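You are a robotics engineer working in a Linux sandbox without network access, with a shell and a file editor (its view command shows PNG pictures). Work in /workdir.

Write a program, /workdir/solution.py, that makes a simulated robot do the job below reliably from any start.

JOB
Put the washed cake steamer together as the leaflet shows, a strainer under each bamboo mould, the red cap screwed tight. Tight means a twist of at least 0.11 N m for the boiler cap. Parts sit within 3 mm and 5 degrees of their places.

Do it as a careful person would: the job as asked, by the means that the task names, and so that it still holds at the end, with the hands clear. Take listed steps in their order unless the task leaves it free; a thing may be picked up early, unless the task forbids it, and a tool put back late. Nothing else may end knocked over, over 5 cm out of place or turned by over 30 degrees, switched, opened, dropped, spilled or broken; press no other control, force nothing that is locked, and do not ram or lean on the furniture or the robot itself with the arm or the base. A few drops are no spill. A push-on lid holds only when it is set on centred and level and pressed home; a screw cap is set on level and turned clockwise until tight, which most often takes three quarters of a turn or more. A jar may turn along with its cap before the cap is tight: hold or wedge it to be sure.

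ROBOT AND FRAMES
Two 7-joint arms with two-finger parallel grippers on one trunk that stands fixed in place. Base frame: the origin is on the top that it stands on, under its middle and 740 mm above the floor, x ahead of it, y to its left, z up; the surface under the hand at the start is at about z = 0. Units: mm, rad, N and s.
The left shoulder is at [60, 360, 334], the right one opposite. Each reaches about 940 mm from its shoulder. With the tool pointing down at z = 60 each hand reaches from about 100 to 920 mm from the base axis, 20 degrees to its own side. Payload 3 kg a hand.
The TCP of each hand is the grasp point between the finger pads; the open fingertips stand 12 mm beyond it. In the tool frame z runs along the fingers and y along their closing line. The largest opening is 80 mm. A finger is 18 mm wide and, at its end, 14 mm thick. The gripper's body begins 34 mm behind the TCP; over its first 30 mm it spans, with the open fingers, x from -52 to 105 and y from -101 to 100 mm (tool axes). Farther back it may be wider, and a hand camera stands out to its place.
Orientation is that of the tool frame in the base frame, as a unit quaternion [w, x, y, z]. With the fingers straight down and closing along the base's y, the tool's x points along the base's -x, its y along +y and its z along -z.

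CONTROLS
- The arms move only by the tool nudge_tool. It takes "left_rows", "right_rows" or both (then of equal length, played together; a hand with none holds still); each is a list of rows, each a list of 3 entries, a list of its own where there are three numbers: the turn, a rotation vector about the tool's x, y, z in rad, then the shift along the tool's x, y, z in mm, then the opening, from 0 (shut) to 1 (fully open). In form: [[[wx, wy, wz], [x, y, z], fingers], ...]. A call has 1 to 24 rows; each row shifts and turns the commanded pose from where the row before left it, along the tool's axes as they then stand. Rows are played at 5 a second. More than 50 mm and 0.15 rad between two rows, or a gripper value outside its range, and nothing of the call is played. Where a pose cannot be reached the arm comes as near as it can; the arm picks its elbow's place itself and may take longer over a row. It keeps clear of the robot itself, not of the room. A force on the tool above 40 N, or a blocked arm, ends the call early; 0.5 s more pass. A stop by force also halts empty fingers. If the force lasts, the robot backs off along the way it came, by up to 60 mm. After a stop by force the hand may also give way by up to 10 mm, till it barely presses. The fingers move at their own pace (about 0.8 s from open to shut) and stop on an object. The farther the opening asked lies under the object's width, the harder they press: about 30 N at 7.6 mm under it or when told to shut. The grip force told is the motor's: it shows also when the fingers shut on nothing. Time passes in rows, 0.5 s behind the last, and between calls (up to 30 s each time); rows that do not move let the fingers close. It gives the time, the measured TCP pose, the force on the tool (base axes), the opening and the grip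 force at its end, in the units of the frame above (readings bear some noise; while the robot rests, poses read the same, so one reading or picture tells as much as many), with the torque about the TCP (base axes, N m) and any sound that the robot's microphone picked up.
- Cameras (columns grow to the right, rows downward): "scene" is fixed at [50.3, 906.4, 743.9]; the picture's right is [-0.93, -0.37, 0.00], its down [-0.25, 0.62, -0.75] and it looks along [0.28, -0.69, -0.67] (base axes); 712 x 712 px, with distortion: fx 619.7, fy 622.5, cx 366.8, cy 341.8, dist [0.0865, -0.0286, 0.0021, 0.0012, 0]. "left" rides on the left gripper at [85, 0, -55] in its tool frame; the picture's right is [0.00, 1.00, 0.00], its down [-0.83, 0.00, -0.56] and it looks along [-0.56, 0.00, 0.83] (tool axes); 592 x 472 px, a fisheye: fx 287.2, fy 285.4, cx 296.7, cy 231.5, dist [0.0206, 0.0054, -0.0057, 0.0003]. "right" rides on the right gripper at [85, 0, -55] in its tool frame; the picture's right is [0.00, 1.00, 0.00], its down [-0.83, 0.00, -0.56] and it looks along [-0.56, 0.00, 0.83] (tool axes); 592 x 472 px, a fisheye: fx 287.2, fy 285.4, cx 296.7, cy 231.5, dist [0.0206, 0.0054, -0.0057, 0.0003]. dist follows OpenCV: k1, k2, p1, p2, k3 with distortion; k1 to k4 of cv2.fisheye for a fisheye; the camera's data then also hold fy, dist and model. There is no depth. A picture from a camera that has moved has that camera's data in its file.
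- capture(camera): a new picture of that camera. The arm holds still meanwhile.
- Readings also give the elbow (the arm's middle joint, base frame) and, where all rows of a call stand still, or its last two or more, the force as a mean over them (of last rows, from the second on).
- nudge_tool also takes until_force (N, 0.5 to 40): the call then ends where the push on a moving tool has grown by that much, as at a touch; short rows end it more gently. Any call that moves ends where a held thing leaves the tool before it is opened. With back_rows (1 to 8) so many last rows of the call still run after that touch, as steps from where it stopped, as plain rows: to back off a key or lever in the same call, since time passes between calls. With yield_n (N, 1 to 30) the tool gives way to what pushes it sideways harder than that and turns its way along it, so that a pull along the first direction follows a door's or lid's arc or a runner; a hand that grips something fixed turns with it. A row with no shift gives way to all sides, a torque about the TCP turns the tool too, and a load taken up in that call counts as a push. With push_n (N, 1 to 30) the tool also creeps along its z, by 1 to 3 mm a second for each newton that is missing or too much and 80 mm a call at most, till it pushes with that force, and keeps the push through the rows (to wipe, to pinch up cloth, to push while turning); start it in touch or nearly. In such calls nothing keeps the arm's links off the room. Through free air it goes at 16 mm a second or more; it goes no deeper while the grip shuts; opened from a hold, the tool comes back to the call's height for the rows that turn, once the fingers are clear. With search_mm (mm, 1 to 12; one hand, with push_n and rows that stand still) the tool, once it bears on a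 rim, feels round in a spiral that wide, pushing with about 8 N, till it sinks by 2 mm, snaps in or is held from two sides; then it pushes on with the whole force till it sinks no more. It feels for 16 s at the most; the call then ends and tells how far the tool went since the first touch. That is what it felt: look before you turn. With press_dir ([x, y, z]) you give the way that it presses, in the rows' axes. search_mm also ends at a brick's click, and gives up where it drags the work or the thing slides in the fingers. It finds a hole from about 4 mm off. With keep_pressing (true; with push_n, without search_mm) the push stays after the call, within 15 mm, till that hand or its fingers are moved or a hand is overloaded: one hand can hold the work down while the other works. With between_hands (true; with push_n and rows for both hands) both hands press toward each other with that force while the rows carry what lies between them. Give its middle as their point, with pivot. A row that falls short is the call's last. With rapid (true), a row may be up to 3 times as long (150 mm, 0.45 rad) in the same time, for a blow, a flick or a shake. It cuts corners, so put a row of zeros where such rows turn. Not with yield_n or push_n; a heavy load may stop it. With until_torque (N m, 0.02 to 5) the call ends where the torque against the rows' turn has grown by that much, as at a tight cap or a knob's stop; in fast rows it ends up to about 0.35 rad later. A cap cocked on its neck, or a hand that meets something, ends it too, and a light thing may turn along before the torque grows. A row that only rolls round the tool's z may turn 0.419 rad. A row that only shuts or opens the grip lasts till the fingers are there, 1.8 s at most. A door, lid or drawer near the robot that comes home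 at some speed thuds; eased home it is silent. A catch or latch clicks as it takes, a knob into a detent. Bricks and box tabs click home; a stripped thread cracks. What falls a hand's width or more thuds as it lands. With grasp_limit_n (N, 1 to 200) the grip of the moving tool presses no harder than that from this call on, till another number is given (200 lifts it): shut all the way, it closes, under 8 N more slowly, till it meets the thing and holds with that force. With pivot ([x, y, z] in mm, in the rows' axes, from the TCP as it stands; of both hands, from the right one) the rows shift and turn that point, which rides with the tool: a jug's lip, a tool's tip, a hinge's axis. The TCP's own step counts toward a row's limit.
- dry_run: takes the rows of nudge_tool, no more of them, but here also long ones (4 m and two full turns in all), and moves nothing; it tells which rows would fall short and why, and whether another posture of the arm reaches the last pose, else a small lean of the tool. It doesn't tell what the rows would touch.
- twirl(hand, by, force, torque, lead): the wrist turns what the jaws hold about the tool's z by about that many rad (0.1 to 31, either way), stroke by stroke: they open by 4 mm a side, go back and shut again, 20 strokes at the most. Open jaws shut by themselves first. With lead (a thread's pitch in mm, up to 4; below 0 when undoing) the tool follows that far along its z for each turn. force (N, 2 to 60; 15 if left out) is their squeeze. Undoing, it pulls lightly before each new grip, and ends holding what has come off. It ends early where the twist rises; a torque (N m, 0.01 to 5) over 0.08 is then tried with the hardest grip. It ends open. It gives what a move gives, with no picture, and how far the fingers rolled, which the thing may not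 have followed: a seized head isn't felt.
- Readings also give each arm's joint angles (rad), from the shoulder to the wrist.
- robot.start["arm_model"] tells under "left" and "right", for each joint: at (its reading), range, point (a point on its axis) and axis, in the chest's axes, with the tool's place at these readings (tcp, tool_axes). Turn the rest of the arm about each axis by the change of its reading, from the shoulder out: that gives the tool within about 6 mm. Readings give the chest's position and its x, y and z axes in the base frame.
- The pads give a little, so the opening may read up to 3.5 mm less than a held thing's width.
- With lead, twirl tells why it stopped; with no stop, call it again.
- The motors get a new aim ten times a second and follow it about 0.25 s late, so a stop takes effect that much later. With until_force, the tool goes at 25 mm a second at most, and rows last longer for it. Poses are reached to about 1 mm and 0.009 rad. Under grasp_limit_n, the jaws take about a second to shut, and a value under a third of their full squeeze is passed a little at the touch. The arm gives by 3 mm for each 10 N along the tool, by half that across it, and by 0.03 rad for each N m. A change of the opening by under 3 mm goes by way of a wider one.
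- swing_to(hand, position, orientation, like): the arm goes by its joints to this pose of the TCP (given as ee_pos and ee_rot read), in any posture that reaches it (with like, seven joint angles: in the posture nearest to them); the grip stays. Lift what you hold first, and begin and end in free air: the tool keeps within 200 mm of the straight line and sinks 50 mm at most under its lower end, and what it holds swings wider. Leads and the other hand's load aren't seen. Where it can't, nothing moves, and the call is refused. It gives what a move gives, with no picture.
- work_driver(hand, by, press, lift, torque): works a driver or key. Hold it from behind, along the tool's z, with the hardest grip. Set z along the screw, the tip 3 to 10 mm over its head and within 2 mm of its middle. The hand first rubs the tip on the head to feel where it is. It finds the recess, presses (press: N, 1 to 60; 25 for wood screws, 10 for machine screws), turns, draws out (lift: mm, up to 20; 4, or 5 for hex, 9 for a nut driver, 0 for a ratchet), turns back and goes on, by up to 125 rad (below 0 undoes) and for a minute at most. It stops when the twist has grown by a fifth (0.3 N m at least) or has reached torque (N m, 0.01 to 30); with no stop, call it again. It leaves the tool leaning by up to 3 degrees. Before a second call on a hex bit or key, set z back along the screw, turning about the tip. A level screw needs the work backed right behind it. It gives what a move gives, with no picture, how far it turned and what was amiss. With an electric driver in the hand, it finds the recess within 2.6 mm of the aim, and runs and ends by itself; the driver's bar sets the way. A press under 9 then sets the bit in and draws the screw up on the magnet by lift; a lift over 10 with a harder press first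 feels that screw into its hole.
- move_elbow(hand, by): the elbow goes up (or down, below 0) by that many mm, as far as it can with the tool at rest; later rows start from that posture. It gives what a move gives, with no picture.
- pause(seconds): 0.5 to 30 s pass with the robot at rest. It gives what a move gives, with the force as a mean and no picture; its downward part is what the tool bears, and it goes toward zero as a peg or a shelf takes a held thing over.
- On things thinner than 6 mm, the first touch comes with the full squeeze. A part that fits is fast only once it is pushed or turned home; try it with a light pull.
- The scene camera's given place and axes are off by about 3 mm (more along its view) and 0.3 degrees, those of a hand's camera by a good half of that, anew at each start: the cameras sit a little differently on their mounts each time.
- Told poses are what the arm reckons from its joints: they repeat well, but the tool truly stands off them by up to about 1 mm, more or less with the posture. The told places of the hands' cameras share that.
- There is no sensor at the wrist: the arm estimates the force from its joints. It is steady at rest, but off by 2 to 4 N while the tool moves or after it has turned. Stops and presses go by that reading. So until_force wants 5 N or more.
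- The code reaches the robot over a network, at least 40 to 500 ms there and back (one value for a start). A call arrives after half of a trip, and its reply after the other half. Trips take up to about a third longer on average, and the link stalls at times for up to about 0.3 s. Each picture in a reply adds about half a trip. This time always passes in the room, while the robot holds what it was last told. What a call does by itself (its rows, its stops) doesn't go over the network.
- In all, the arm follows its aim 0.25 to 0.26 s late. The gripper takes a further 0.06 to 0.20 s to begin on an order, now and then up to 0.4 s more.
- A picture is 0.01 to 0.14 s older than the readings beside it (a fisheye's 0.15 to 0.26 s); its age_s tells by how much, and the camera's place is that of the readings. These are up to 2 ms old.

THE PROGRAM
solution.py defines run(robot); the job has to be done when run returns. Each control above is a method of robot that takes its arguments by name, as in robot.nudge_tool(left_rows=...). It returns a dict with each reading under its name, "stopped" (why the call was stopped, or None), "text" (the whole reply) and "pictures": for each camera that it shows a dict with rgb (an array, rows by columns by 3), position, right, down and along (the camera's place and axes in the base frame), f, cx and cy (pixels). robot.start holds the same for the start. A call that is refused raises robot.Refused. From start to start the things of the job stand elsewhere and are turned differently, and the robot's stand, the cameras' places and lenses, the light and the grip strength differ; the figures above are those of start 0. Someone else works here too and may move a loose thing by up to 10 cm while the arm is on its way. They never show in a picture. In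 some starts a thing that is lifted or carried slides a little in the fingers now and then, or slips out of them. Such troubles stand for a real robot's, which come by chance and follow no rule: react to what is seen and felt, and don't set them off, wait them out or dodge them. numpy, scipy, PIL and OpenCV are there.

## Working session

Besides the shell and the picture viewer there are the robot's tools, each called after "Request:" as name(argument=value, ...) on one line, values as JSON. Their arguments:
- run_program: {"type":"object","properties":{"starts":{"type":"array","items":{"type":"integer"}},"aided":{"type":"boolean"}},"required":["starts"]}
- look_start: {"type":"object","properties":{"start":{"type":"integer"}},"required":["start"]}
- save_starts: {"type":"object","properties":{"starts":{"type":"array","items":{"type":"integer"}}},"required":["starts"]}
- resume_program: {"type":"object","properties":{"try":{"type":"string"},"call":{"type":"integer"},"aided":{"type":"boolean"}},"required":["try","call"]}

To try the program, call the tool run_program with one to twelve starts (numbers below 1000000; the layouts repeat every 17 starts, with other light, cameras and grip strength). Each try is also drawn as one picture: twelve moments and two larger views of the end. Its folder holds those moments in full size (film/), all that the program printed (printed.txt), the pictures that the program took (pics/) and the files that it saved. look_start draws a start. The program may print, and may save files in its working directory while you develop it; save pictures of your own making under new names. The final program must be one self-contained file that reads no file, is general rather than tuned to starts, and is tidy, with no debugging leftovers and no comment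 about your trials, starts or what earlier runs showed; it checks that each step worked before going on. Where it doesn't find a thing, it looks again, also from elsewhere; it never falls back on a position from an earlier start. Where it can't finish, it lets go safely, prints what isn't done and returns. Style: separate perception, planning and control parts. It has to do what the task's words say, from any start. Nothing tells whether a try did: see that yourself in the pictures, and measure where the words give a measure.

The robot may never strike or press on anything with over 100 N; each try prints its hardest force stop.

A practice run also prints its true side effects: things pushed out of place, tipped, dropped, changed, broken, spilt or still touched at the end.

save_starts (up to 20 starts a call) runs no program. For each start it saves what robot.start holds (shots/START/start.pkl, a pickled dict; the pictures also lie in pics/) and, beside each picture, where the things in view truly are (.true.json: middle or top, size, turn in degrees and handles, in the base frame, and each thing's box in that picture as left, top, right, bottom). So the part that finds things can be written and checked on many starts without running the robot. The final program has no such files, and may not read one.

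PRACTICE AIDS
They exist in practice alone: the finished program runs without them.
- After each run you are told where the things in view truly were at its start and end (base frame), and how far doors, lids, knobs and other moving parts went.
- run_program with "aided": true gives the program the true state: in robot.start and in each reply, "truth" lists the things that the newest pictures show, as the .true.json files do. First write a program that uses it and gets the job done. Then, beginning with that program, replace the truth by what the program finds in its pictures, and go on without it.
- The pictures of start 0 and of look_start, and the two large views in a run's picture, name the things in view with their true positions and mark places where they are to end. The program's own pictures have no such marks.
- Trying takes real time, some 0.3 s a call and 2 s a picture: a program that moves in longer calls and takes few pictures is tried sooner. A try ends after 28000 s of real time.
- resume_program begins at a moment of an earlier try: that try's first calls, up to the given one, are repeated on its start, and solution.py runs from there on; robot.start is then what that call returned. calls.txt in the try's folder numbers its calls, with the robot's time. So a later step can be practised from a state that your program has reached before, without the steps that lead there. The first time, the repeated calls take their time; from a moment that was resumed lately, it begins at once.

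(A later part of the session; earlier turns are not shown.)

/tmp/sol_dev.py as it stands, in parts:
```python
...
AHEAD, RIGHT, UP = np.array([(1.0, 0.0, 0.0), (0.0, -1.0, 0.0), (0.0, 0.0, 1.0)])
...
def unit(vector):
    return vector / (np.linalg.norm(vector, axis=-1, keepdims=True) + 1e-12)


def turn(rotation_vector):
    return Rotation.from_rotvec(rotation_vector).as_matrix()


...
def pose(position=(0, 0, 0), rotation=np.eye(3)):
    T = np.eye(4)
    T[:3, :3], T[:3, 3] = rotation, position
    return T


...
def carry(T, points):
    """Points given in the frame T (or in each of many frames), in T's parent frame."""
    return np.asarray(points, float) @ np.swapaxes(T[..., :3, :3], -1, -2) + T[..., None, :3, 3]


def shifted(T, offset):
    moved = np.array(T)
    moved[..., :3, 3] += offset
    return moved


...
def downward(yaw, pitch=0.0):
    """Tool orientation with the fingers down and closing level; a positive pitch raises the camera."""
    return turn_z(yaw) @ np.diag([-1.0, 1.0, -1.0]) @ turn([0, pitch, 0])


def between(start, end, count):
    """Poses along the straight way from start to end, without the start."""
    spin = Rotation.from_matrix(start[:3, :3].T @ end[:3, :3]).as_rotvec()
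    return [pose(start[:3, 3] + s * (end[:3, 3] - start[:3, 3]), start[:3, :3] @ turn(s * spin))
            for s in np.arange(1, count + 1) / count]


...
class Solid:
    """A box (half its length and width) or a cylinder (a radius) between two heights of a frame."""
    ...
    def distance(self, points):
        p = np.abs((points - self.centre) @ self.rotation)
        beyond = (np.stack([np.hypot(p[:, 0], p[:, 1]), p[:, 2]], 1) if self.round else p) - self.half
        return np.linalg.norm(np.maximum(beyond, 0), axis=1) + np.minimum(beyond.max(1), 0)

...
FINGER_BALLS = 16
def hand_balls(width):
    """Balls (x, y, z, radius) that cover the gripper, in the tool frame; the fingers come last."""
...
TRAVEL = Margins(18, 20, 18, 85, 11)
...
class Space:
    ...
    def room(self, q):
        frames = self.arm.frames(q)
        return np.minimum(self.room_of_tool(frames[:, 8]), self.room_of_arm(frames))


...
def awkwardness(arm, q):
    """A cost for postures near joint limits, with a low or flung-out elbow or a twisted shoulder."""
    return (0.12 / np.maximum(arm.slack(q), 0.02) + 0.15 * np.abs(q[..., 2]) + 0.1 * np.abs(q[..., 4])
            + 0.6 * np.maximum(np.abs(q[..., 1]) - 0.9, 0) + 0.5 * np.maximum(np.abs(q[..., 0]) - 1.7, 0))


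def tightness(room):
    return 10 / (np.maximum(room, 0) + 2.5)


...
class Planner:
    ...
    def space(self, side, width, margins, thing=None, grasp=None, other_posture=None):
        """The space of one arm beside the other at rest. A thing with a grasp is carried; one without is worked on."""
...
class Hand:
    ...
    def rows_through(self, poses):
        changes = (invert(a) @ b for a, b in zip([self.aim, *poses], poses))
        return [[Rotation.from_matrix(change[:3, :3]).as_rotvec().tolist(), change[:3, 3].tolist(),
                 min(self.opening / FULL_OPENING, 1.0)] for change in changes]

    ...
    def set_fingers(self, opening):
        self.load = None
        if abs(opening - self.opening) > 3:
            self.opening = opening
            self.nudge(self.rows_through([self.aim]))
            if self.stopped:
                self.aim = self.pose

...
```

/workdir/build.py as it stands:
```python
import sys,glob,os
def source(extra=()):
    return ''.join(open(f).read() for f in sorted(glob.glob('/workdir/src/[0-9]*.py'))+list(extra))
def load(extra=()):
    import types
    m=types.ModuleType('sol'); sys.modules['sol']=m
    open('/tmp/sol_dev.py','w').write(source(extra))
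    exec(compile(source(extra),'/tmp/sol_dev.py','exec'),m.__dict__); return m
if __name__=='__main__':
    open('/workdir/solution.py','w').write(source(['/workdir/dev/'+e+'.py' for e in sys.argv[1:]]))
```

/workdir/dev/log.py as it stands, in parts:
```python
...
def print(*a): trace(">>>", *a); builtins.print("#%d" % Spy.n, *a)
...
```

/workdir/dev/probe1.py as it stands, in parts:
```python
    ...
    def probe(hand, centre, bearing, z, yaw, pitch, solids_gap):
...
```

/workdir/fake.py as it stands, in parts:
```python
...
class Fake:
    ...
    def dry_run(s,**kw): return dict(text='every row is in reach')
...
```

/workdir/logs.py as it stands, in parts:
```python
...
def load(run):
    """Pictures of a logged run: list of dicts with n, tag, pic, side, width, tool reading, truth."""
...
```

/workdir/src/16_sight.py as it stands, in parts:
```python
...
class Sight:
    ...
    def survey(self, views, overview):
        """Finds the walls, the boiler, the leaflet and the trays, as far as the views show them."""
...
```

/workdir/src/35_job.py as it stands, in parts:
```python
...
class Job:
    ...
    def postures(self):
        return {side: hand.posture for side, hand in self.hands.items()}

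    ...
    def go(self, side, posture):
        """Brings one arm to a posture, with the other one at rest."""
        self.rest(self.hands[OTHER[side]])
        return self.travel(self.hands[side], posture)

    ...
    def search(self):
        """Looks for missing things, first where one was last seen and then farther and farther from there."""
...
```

```bash
cd /workdir; cat runs/019_start4/printed.txt; cat > p3.py <<'EOF'
import pickle,re,numpy as np,sys
np.set_printoptions(precision=0,suppress=True,linewidth=200)
P=pickle.load(open(f'runs/{sys.argv[1]}/probe.pkl','rb'))
for p in P[::2]:
    d=p['poses'][-1][:3,3]-p['foot']
    print(p['side'][0],'own' if p['own'] else 'oth',d,'w%.0f'%p['width'],re.sub(r'row [\d, ]+\(','(',p['text'])[:130])
EOF
python3 p3.py 019_start4
```

```text
14 postures 112 probes
l own [103.  64.  47.] w45 every row is in reach
l own [114.  55.  47.] w45 every row is in reach
l own [92. 84. 47.] w45 every row is in reach
l own [110.  51.  47.] w45 every row is in reach
l own [90. 73. 49.] w10 every row is in reach
l own [86. 81. 49.] w10 every row is in reach
l own [77. 74. 49.] w10 every row is in reach
l own [98. 70. 49.] w10 every row is in reach
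l own [  43. -117.   29.] w80 every row is in reach
l own [  45. -115.   29.] w80 every row is in reach
l own [  51. -105.   29.] w80 every row is in reach
l own [  34. -108.   29.] w80 every row is in reach
l own [114.  46.  35.] w45 every row is in reach
l own [123.  45.  35.] w45 every row is in reach
l own [118.  47.  35.] w45 every row is in reach
l own [120.  42.  35.] w45 every row is in reach
l own [122.  -5.  18.] w45 every row is in reach
l own [118. -17.  18.] w45 every row is in reach
l own [121.  -1.  18.] w45 every row is in reach
l own [120. -17.  18.] w45 every row is in reach
l own [ 92. -76.  46.] w10 every row is in reach
l own [ 91. -89.  46.] w10 every row is in reach
l own [ 95. -86.  46.] w10 every row is in reach
l own [ 75. -77.  46.] w10 every row is in reach
l own [ 46. 112.  19.] w10 left hand would fall short: (row 15: the arm would meet the robot's body; short by 5.0 mm and 0.0 rad; no clear posture reaches th
l own [ 51. 123.  19.] w10 every row is in reach
l own [ 49. 118.  19.] w10 left hand would fall short: (row 14: the arm would meet the robot's body; short by 4.0 mm and 0.0 rad; no clear posture reaches th
l own [ 50. 105.  19.] w10 left hand would fall short: (row 13: the arm would meet the robot's body; short by 5.0 mm and 0.0 rad; no clear posture reaches th
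r oth [  44. -115.   30.] w80 every row is in reach
r oth [  42. -111.   30.] w80 every row is in reach
r oth [  54. -113.   30.] w80 every row is in reach
r oth [  56. -125.   30.] w80 every row is in reach
l own [  33. -115.   44.] w80 every row is in reach
l own [  41. -113.   44.] w80 every row is in reach
l own [  40. -125.   44.] w80 every row is in reach
l own [  32. -100.   44.] w80 every row is in reach
l own [116.   4.  49.] w10 every row is in reach
l own [123.  -7.  49.] w10 every row is in reach
l own [118.   7.  49.] w10 every row is in reach
l own [117.  -2.  49.] w10 every row is in reach
l own [ 50. 108.  34.] w80 every row is in reach
l own [ 47. 109.  34.] w80 every row is in reach
l own [44. 92. 34.] w80 every row is in reach
l own [ 41. 100.  34.] w80 every row is in reach
r oth [110. -59.  38.] w9 right hand would fall short: (row 23: the arm would meet the robot's body; short by 4.0 mm and 0.0 rad; no clear posture reaches t
r oth [109. -67.  38.] w9 right hand would fall short: (row 24: the arm would meet the robot's body; short by 6.0 mm and 0.0 rad; no clear posture reaches t
r oth [110. -60.  38.] w9 right hand would fall short: (row 24: the arm would meet the robot's body; short by 6.0 mm and 0.0 rad; no clear posture reaches t
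r oth [132. -62.  38.] w9 every row is in reach
r oth [ 88. -88.  35.] w9 right hand would fall short: (row 12: the arm would meet the robot's body; short by 5.0 mm and 0.0 rad; no clear posture reaches t
r oth [ 82. -76.  35.] w9 right hand would fall short: (row 2: the arm would meet the robot's body; short by 9.0 mm and 0.017 rad; no clear posture reaches 
r oth [ 89. -98.  35.] w9 every row is in reach
r oth [ 98. -72.  35.] w9 right hand would fall short: (row 11: the arm would meet the robot's body; short by 6.0 mm and 0.0 rad; no clear posture reaches t
l own [121. -30.  41.] w9 every row is in reach
l own [ 97. -36.  41.] w9 every row is in reach
l own [119. -34.  41.] w9 every row is in reach
l own [107. -28.  41.] w9 every row is in reach
```

```bash
cd /workdir; cat > dev/probe3.py <<'EOF'


# ---------------------------------------------------------------- development only: where the control halts the hand at the feet
import pickle
def run(robot):
    job = Job(robot); job.survey(); out = []; P = job.planner
    foot = job.hands["left"].arm.shoulder * [1, 1, 0]
    for side, angles in (("left", range(-135, 136, 15)), ("right", range(-135, 1, 15))):
      hand = job.hands[side]; hand.set_fingers(0.0)
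      for th in np.radians(list(angles)):
        r = np.array([np.cos(th), np.sin(th), 0]); space = P.space(side, 0, TRAVEL)
        tools = np.array([pose(foot + 215 * r + 170 * UP, R) for R in (downward(th, 0.6), downward(th + np.pi, -0.6), downward(th, -0.6), downward(th + np.pi, 0.6)) if R[:, 2] @ r < 0])
        n, q = hand.arm.postures(tools, 48)
        if not len(q): print(side, th, "no posture"); continue
        cost = awkwardness(hand.arm, q) + tightness(space.room(q)) + 100 * (space.room(q) < 0) + 2 * (tools[n][:, 2, 0] < 0)
        if cost.min() > 90: print(side, th, "no room"); continue
        try:
            if not job.go(side, q[cost.argmin()]): print(side, th, "no way"); continue
        except Trouble as e:
            print(e); continue
        R = hand.aim[:3, :3]
        for z in (15, 30, 50, 80, 110, 140, 170):
            a, b = pose(foot + 215 * r + z * UP, R), pose(foot + 50 * r + z * UP, R)
            poses = between(hand.aim, a, 1) + between(a, b, 23)
            text = robot.dry_run(**{side + "_rows": hand.rows_through(poses)})["text"]
            out.append(dict(side=side, th=th, z=z, foot=foot, width=hand.width, poses=np.array(poses), text=text, q=hand.posture))
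        pickle.dump(out, open("probe.pkl", "wb"))
    print(len(out), "probes")
EOF
python3 build.py probe3
```

```text
(no output)
```

Request:
run_program(starts=[4], aided=true)

```text
start 4: the program ran to its end; ended at 221 s after 203 calls; force stops 4, the hardest at 40 N; side effects: none; picture: runs/020_start4/film.png
truly, at the start (base frame, mm): nozzle plate middle [376.0, 348.0, 26.0], turned -171.0 degrees; steam strainer middle [300.0, 206.0, 14.0], turned -138.0 degrees; bamboo mould middle [282.0, -437.0, 42.0], turned -7.0 degrees; steam strainer middle [216.0, 349.0, 14.0], turned -34.0 degrees; bamboo mould middle [395.0, -383.0, 42.0], turned -115.0 degrees; steam strainer middle [175.0, 413.0, 14.0], turned -78.0 degrees; bamboo mould middle [379.0, -177.0, 42.0], turned 155.0 degrees; steam strainer middle [189.0, -57.0, 10.0], turned 23.0 degrees; bamboo mould middle [199.0, -234.0, 42.0], turned 174.0 degrees; boiler cap middle [327.0, -268.0, 13.0], turned 167.0 degrees; steamer leaflet middle [638.0, 30.0, 133.0], turned -89.0 degrees; steamer boiler middle [335.0, 25.0, 57.0], turned -90.0 degrees; mould tray middle [326.0, -307.0, 7.0], turned -93.0 degrees
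truly, at the end (base frame, mm): nozzle plate middle [376.0, 348.0, 26.0], turned -171.0 degrees; steam strainer middle [300.0, 206.0, 14.0], turned -138.0 degrees; bamboo mould middle [282.0, -437.0, 42.0], turned -7.0 degrees; steam strainer middle [216.0, 349.0, 14.0], turned -34.0 degrees; bamboo mould middle [395.0, -383.0, 42.0], turned -115.0 degrees; steam strainer middle [175.0, 413.0, 14.0], turned -78.0 degrees; steam strainer middle [189.0, -57.0, 10.0], turned 23.0 degrees; bamboo mould middle [199.0, -234.0, 42.0], turned 174.0 degrees; nozzle tray middle [336.0, 350.0, 7.0], turned -86.0 degrees; steamer boiler middle [335.0, 25.0, 57.0], turned -90.0 degrees
left -2.0943951023931953 no room
left -1.8325957145940461 no room
left -1.5707963267948966 no way
right -2.0943951023931953 no room
right -1.8325957145940461 no room
the right arm was stopped: stopped (right hand): the force on the tool passed its limit at 40 N (the readings are from after the stop); the commanded pose is now the measured one
the right arm was stopped: stopped (right hand): the force on the tool passed its limit at 40 N (the readings are from after the stop); the commanded pose is now the measured one
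the right arm was stopped: stopped (right hand): the force on the tool passed its limit at 40 N (the readings are from after the stop); the commanded pose is now the measured one
the right arm was stopped: stopped (right hand): the force on the tool passed its limit at 40 N (the readings are from after the stop); the commanded pose is now the measured one
140 probes
```

```bash
cd /workdir; tail -32 runs/020_start4/calls.txt | cut -c1-260; cat > p3.py <<'EOF'
import pickle,re,numpy as np,sys
np.set_printoptions(precision=0,suppress=True,linewidth=200)
P=pickle.load(open(f'runs/{sys.argv[1]}/probe.pkl','rb'))
rows={}
for p in P:
    m=re.search(r'\(row (\d+): ([^;]*); short by ([\d.]+)',p['text'])
    if m:
        k=int(m[1])-1; r=np.hypot(*(p['poses'][k][:3,3]-p['foot'])[:2])+float(m[3]); s='%4.0f%s'%(r,' ' if 'body' in m[2] and k else '*' if k else '!')
    else: s='  -  '
    rows.setdefault((p['side'],round(np.degrees(p['th'])),int(np.sign(p['poses'][0][2,0]))),[]).append(s)
for k,v in rows.items(): print(k,'\t',*v)
EOF
python3 p3.py 020_start4
```

```text
171 191.8 s swing_to
172 193.7 s swing_to
173 196.1 s swing_to
174 198.2 s swing_to
175 200.9 s swing_to
176 203.0 s swing_to
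177 205.7 s swing_to
178 208.6 s swing_to
179 210.4 s swing_to
180 210.7 s dry_run
181 211.0 s dry_run
182 211.2 s dry_run
183 211.6 s dry_run
184 211.9 s dry_run
185 212.2 s dry_run
186 212.5 s dry_run
187 214.2 s swing_to
188 214.5 s dry_run
189 214.8 s dry_run
190 215.1 s dry_run
191 215.4 s dry_run
192 215.7 s dry_run
193 216.0 s dry_run
194 216.3 s dry_run
195 218.5 s swing_to
196 218.8 s dry_run
197 219.1 s dry_run
198 219.4 s dry_run
199 219.8 s dry_run
200 220.0 s dry_run
201 220.3 s dry_run
202 220.6 s dry_run
('left', -135, 1) 	  191   149   155   154   155   123*  133 
('left', -75, 1) 	  154   154*  159*  120*  123*  123*  133 
('left', -60, 1) 	  155   155*  159*  120*  123*  123*  133 
('left', -45, 1) 	  155   155*  159*  120*  123*  123*  133 
('left', -30, 1) 	  155   155*  159*  122*  123*  123*  133 
('left', -15, 1) 	  154   154*  159*  128   133   134   133 
('left', 0, 1) 	  153   153*  159*  135   142   143   141 
('left', 15, 1) 	  151   152*  159*  127   132   133   133 
('left', 30, 1) 	  149   152*  159*  120*  123*  123*  133 
('left', 45, 1) 	  147   152*  159*  120*  123*  123*  133 
('left', 60, 1) 	  145*  151*  159*  120*  123*  123*  133 
('left', 75, 1) 	  143   143   143   121*  123*  123*  133 
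('left', 90, 1) 	  141   142   142   121*  123*  123*  133 
('left', 105, 1) 	  147   149   140   167*  123*  123*  133 
('left', 120, 1) 	  168   140   140   155   151   148   154 
('left', 135, 1) 	  188   145   151   155   151   148   165 
('right', -135, 1) 	  191   149   155   155   155   111   133*
('right', -30, 1) 	  155   155   155   126*  122*  122   114*
('right', -15, 1) 	  154   154   154   120*  119*  119   105*
('right', 0, 1) 	  153   153   153   120*  117*  114*  113*
```

View /workdir/runs/020_start4/film.png

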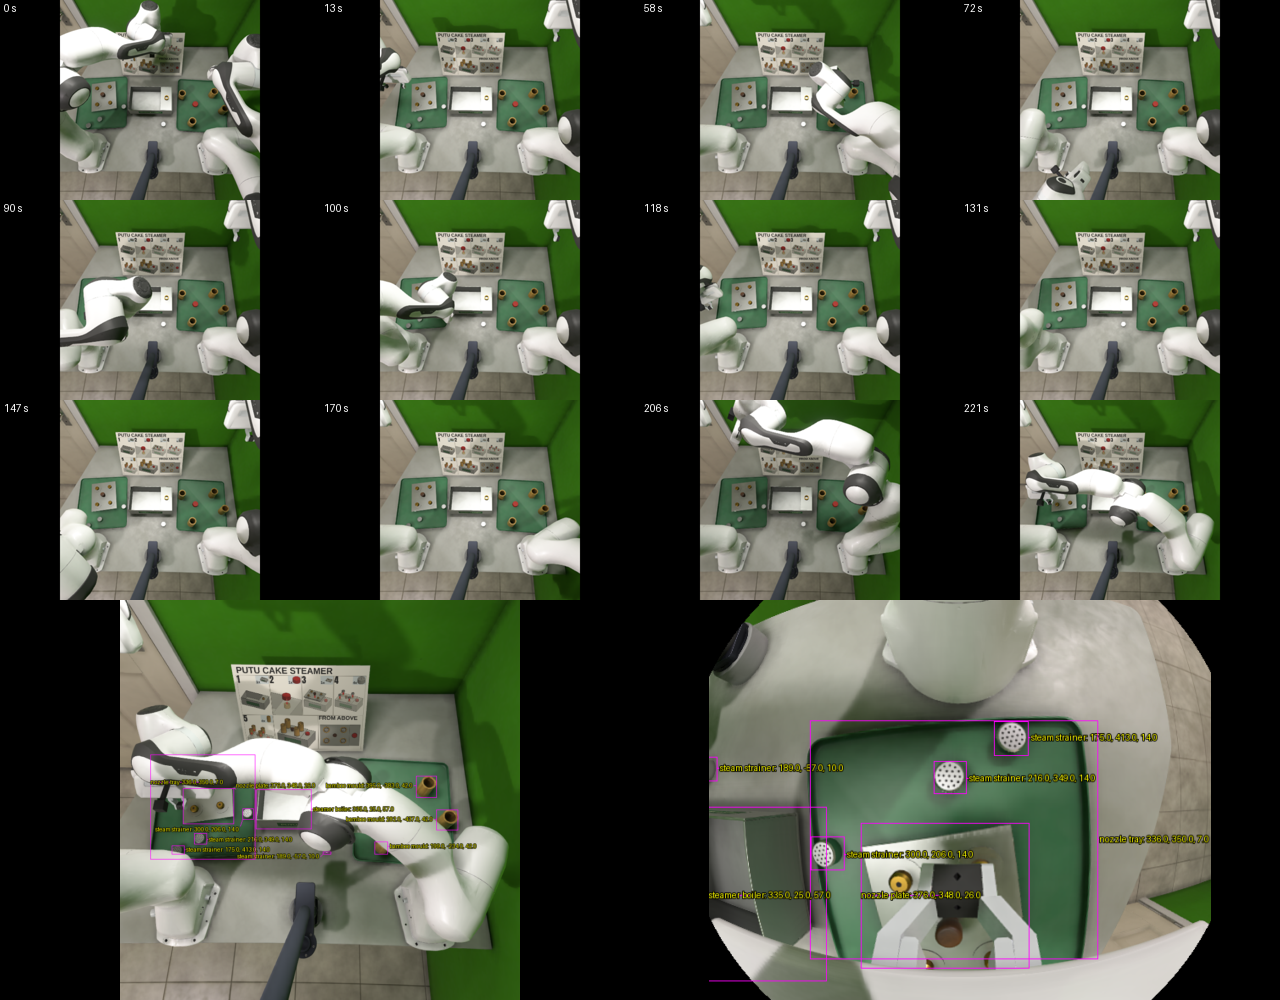

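```bash
cd /workdir; cat src/14_fit.py; cat > p4.py <<'EOF'
import sys; argv=sys.argv; sys.argv=['x']
from fake import *
import re
np.set_printoptions(precision=0,suppress=True,linewidth=200)
D=[]
def add(poses,text,width,foot,own,tag):
    m=re.search(r'\(row (\d+): ([^;]*); short by ([\d.]+)',text)
    poses=np.array(poses)
    if m:
        k=int(m[1])-1
        if 'body' not in m[2] or k<2: return
        d=unit(poses[k,:3,3]-poses[k-1,:3,3]); D.append((shifted(poses[k],-d*float(m[3])-foot),width,True,own,tag))
    else: D.append((shifted(poses[-1],-foot),width,False,own,tag))
for run in ('019_start4','020_start4'):
    for p in pickle.load(open(f'runs/{run}/probe.pkl','rb')): add(p['poses'],p['text'],p['width'],p['foot'],p.get('own',p['side']=='left'),run[:3])
L=pickle.load(open('runs/018_start89/log.pkl','rb')); last=None
for n,name,kw,r,tag in L:
    if name=='dry_run' and n>300:
        w,x,y,z=last['left_ee_rot']; T=pose(last['left_ee_pos'],Rotation.from_quat([x,y,z,w]).as_matrix()); ps=[]
        for row in kw['left_rows']: T=T@pose(row[1],turn(row[0])); ps.append(T)
        add(ps,r['text'],last['left_width'],np.array([60,360,0.]),True,'89')
    if 'left_ee_pos' in r: last=r
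def room(solids,T,w):
    b=hand_balls(w); c=carry(T,b[:,:3]); d=np.array([s.distance(c)-b[:,3] for s in solids]); i,j=np.unravel_index(d.argmin(),d.shape); return d.min(),i,c[j],j>=len(b)-FINGER_BALLS
S_=[Solid(pose(),104,0,165),Solid(pose(),(90,100),0,120,(-90,0)),Solid(pose(),(100,128),0,16,(-80,0))]
for T,w,hit,own,tag in D:
    r,i,c,f=room(S_,T,w)
    if hit or r<-3: print(tag,'own' if own else 'oth','HIT ' if hit else 'free',T[:3,3],'room %.0f'%r,'solid',i,c,'finger' if f else 'body')
EOF
python3 p4.py | awk 'NR%2==0 || /^89/' | head -100
```

```text
# ======================================================================================
# Perception: fitting shapes to pictures
# ======================================================================================

@dataclass
class Match:
    pose: np.ndarray
    edges: float = 0.0      # how well the pictures show its edges, 0 to 1
    colours: float = 0.0    # and its spots and colours, if it has any
    in_view: float = 0.0    # the share of it that the best view could show

    @property
    def score(self):
        return (0.6 * self.edges + 0.4 * self.colours) * min(1.0, 0.6 + self.in_view)


def spread(shift, rise=0.5, tilt=0.0, spin=0.0):
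    """How far a pose may lie off along and about a frame's axes."""
    return np.maximum([*np.ones(2) * shift, rise, *np.ones(2) * tilt, spin], 1e-5)


def jolted(start, frame, steps):
    """The pose after each of some small shifts and turns along a frame's axes."""
    jolts = np.tile(np.eye(4), (len(steps), 1, 1))
    jolts[:, :3, :3], jolts[:, :3, 3] = turn(steps[:, 3:]), steps[:, :3]
    return frame @ jolts @ invert(frame) @ start


class Outline:
    """What one view could show of a shape at about some pose."""

    def __init__(self, view, shape, at, hiders):
        rows = shape(carry(invert(at), view.position)[0])
        seen = view.sees(carry(at, rows[:, :3]), hiders)
        self.view, self.in_view = view, seen.mean()
        self.points, self.looks = rows[seen, :3], rows[seen, 6].astype(int)
        self.normals = view.normals(carry(at, self.points), rows[seen, 3:6] @ at[:3, :3].T)

    def pixels(self, poses):
        return self.view.project(carry(poses, self.points))

    def agreement(self, poses):
        return self.view.agreement(self.pixels(poses), self.normals, self.looks)


def outlines(views, shape, at, hiders):
    return [outline for outline in (Outline(view, shape, at, hiders) for view in views) if len(outline.looks) > 5]


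def search(views, shape, start, play, frame, hiders, tries):
    """The jolt of a pose, up to twice the play, at which the pictures agree best with a shape; and its misfit."""
    rng, seen = np.random.default_rng(0), outlines(views, shape, start, hiders)
    steps = np.vstack([np.zeros(6), rng.uniform(-2, 2, (tries, 6)) * play])
    if not seen:
        return steps[0], 0.0
    for scatter in (0.3, 0.12, 0.05):
        poses = jolted(start, frame, steps)
        agreement = [np.hstack([outline.agreement(batch) for outline in seen]).mean(1)
                     for batch in np.array_split(poses, len(poses) // 250 + 1)]
        misfit = 0.005 * ((steps / play) ** 2).sum(1) - np.concatenate(agreement)
        best = steps[np.argsort(misfit)[:8]]
        steps = np.vstack([best, np.repeat(best, 25, 0) + rng.normal(0, scatter, (200, 6)) * play])
    return steps[0], misfit.min()


def refine(views, shape, start, play, frame, hiders, step):
    """Moves a shape from that jolt on till its edges and spots lie on those in the pictures."""
    units = np.array([1, 1, 1, 0.01, 0.01, 0.01]) * 0.05
    for reach in (4, 3, 2.5, 2, 1.5, 1.5):
        poses = jolted(start, frame, step + np.vstack([np.zeros(6), np.diag(units)]))
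        normal, pull = np.diag(play ** -2.0), -step / play ** 2
        for outline in outlines(views, shape, poses[0], hiders):
            pixels = outline.pixels(poses)
            offsets, weights = outline.view.nearest_marks(pixels[0], outline.normals, outline.looks, reach)
            slopes = ((pixels[1:] - pixels[0]) * outline.normals).sum(2) / units[:, None]
            weighted = slopes * weights * np.choose(outline.looks, [1, 4, 0, 0])
            normal, pull = normal + weighted @ slopes.T, pull + weighted @ offsets
        step = step + np.linalg.solve(normal, pull)
    return jolted(start, frame, step[None])[0]


def judge(views, shape, at, hiders=()):
    seen = outlines(views, shape, at, hiders)
    if not seen:
        return Match(at)
    agreement = np.hstack([outline.agreement(at[None])[0] for outline in seen])
    is_edge = np.hstack([outline.looks for outline in seen]) == EDGE
    edges, colours = (agreement[part].sum() / (part.sum() + 1) for part in (is_edge, ~is_edge))
    return Match(at, edges, colours if (~is_edge).sum() > 5 else edges, max(outline.in_view for outline in seen))


def fit(views, shape, starts, play, hiders=(), frame=None, tries=600):
    """The best match near any of some poses. The play goes along the frame's axes, or else along the base's."""
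    frames = [pose(start[:3, 3]) if frame is None else frame for start in starts]
    steps = [search(views, shape, start, play, axes, hiders, tries) for start, axes in zip(starts, frames)]
    best = np.argsort([misfit for _, misfit in steps])[:3]
    poses = [refine(views, shape, starts[k], play, frames[k], hiders, steps[k][0]) for k in best]
    return max((judge(views, shape, at, hiders) for at in poses), key=lambda match: match.score, default=Match(pose()))
019 own free [87. 79. 47.] room -19 solid 0 [ 58.  66. 154.] body
019 own free [128.  45.  47.] room -26 solid 0 [ 81.  30. 147.] body
019 own free [97. 66. 47.] room -12 solid 0 [ 77.  65. 157.] body
019 own free [100.  57.  47.] room -23 solid 0 [ 79.  38. 150.] body
019 own free [75. 72. 49.] room -17 solid 0 [74. 59. 50.] finger
019 own free [88. 73. 49.] room -14 solid 0 [ 78.  60. 160.] body
019 own free [85. 79. 49.] room -15 solid 0 [ 64.  70. 159.] body
019 own free [87. 70. 49.] room -19 solid 0 [ 77.  50. 154.] body
019 own free [  52. -113.   29.] room -11 solid 0 [ 23. -99. 136.] body
019 own free [  58. -115.   29.] room -6 solid 0 [ 44. -97. 139.] body
019 own HIT  [  48. -121.   38.] room 3 solid 0 [ 76. -85.  51.] finger
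019 own free [  59. -101.   29.] room -13 solid 0 [ 53. -84. 139.] body
019 own free [109.  42.  35.] room -14 solid 0 [ 93.  34. 146.] body
019 own free [108.  52.  35.] room -29 solid 0 [ 75.  37. 141.] body
019 own free [120.  42.  35.] room -14 solid 0 [ 92.  36. 144.] body
019 own free [122.  -5.  18.] room -16 solid 0 [ 97.   1. 127.] body
019 own free [118. -17.  18.] room -6 solid 0 [105. -18. 129.] body
019 own free [121.  -1.  18.] room -8 solid 0 [104.  13. 128.] body
019 own free [ 92. -76.  46.] room -19 solid 0 [ 70. -62. 154.] body
019 own free [ 91. -89.  46.] room -24 solid 0 [ 57. -64. 149.] body
019 own free [ 73. -69.  46.] room -23 solid 0 [ 71. -44. 150.] body
019 own free [ 95. -70.  46.] room -9 solid 0 [ 78. -69. 156.] body
019 own HIT  [ 58. 106.  55.] room -14 solid 0 [ 23.  88. 160.] body
019 own HIT  [ 55. 113.  52.] room -15 solid 0 [ 31.  89. 159.] body
019 own HIT  [ 43. 111.  57.] room -13 solid 0 [ 43.  81. 160.] body
019 own HIT  [ 43. 100.  80.] room -8 solid 0 [51. 89. 79.] finger
019 oth free [  53. -106.   30.] room -10 solid 0 [ 42. -92.  96.] body
019 oth free [  26. -116.   30.] room -11 solid 0 [ 27. -96.  96.] body
019 own free [  22. -121.   44.] room -23 solid 0 [  9. -88. 150.] body
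019 own free [  25. -100.   44.] room -24 solid 0 [ 20. -79. 150.] body
019 own free [  40. -109.   44.] room -20 solid 0 [ 34. -84. 153.] body
019 own free [  55. -116.   44.] room -6 solid 0 [ 61. -88. 152.] body
019 own free [112.  16.  49.] room -16 solid 0 [ 91.  -3. 157.] body
019 own free [122.   3.  49.] room -16 solid 0 [ 97.   0. 158.] body
019 own free [112.   8.  49.] room -10 solid 0 [102.  12. 160.] body
019 own free [118.  20.  49.] room -18 solid 0 [ 90.   2. 156.] body
019 own free [ 46. 107.  34.] room -30 solid 0 [ 33.  75. 141.] body
019 own free [ 66. 107.  34.] room -7 solid 0 [ 57.  89. 144.] body
019 own free [ 50. 115.  34.] room -13 solid 0 [ 50.  85. 142.] body
019 own free [ 47. 109.  34.] room -15 solid 0 [ 50.  84. 143.] body
019 oth HIT  [112. -70.  42.] room 1 solid 0 [ 92. -63. 107.] body
019 oth HIT  [113. -63.  42.] room -0 solid 0 [ 95. -57. 108.] body
019 oth HIT  [ 88. -88.  89.] room -3 solid 0 [ 83. -69. 155.] body
019 oth HIT  [ 82. -91.  96.] room -10 solid 0 [ 67. -76. 161.] body
019 oth HIT  [102. -94.  64.] room 1 solid 0 [ 76. -83. 127.] body
019 own free [110. -39.  41.] room -5 solid 0 [102. -28.  42.] finger
019 own free [124. -26.  41.] room -17 solid 0 [ 93. -22. 149.] body
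019 own free [119. -31.  41.] room -19 solid 0 [ 91. -20. 149.] body
019 own free [113. -17.  41.] room -25 solid 0 [ 82. -28. 148.] body
020 own HIT  [-106. -106.   30.] room -29 solid 1 [-173.  -88.   81.] body
020 own HIT  [-109. -109.   80.] room -13 solid 1 [-177.  -88.  110.] body
020 own HIT  [-94. -94. 170.] room 17 solid 0 [-95. -86. 167.] finger
020 own HIT  [  34. -128.  170.] room 17 solid 0 [  26. -125.  167.] finger
020 own HIT  [  66. -115.  170.] room 17 solid 0 [  58. -114.  167.] finger
020 own HIT  [ 94. -94. 170.] room 17 solid 0 [ 86. -95. 167.] finger
020 own HIT  [115. -66. 170.] room 17 solid 0 [107. -70. 167.] finger
020 own HIT  [123. -33.  80.] room 8 solid 0 [ 76. -27. 181.] body
020 own HIT  [129. -35. 140.] room 18 solid 0 [123. -40. 137.] finger
020 own HIT  [153.   0.  15.] room -6 solid 0 [106.  -6. 128.] body
020 own HIT  [142.   0. 110.] room 26 solid 0 [137.  -7. 107.] finger
020 own HIT  [141.   0. 170.] room 25 solid 0 [136.  -7. 167.] finger
020 own HIT  [122.  33.  80.] room 8 solid 0 [ 79.  15. 181.] body
020 own HIT  [128.  34. 140.] room 17 solid 0 [125.  26. 137.] finger
020 own HIT  [129.  75.  15.] room -10 solid 0 [ 91.  46. 128.] body
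020 own HIT  [104. 104.  15.] room -12 solid 0 [ 75.  67. 128.] body
020 own HIT  [ 66. 115. 170.] room 17 solid 0 [ 70. 107. 167.] finger
020 own HIT  [ 37. 138.  30.] room -16 solid 0 [ 19.  94. 143.] body
020 own HIT  [ 34. 128. 170.] room 17 solid 0 [ 40. 122. 167.] finger
020 own HIT  [  0. 142.  30.] room -17 solid 0 [  6.  95. 143.] body
020 own HIT  [  0. 133. 170.] room 17 solid 0 [  7. 128. 167.] finger
020 own HIT  [-39. 144.  30.] room -10 solid 0 [-21. 100. 143.] body
020 own HIT  [-34. 128. 170.] room 17 solid 0 [-26. 125. 167.] finger
020 own HIT  [-70. 121.  30.] room -20 solid 1 [-157.   90.   72.] body
020 own HIT  [-78. 135.  80.] room -6 solid 1 [-165.  103.  122.] body
020 own HIT  [-74. 128. 140.] room 20 solid 1 [-78. 121. 137.] finger
020 own HIT  [-133.  133.   15.] room -12 solid 1 [-104.   96.  116.] body
020 own HIT  [-107.  107.   50.] room -28 solid 1 [-174.   89.  101.] body
020 own HIT  [-107.  107.  110.] room -8 solid 1 [-108.   99.  107.] finger
020 own HIT  [-116.  116.  170.] room 39 solid 1 [-121.  111.  164.] finger
020 oth HIT  [-106. -106.   30.] room -29 solid 1 [-173.  -88.   81.] body
020 oth HIT  [-110. -110.   80.] room -12 solid 1 [-178.  -89.  110.] body
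020 oth HIT  [-79. -79. 140.] room -4 solid 0 [-80. -70. 137.] finger
020 oth HIT  [135. -78.  30.] room -4 solid 0 [ 91. -59. 143.] body
020 oth HIT  [105. -61. 140.] room 6 solid 0 [ 98. -64. 137.] finger
020 oth HIT  [149. -40.  30.] room -5 solid 0 [105. -22. 143.] body
020 oth HIT  [115. -31. 140.] room 3 solid 0 [112. -23. 137.] finger
020 oth HIT  [153.   0.  30.] room -6 solid 0 [106.  -6. 143.] body
89 own HIT  [ -78. -149.   43.] room -31 solid 1 [-142.  -79.   81.] body
89 own HIT  [ -77. -147.   42.] room -32 solid 1 [-142.  -78.   79.] body
89 own HIT  [ -81. -145.   45.] room -35 solid 1 [-145.  -75.   82.] body
89 own HIT  [ -89. -141.   51.] room -39 solid 1 [-151.  -70.   89.] body
89 own HIT  [ -99. -144.   59.] room -33 solid 1 [-169.  -84.  103.] body
89 own HIT  [-103. -144.   62.] room -32 solid 1 [-170.  -82.  106.] body
89 own HIT  [-103. -143.   63.] room -31 solid 1 [-171.  -81.  106.] body
89 own HIT  [-103. -143.   63.] room -31 solid 1 [-171.  -81.  106.] body
89 own HIT  [-104. -143.   63.] room -31 solid 1 [-171.  -81.  106.] body
89 own HIT  [-103. -143.   63.] room -31 solid 1 [-171.  -81.  105.] body
89 own HIT  [ -79. -141.   39.] room -30 solid 1 [-152.  -80.   77.] body
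89 own HIT  [ -79. -140.   39.] room -30 solid 1 [-152.  -80.   76.] body
89 own HIT  [-104. -142.   62.] room -30 solid 1 [-172.  -80.  105.] body
```

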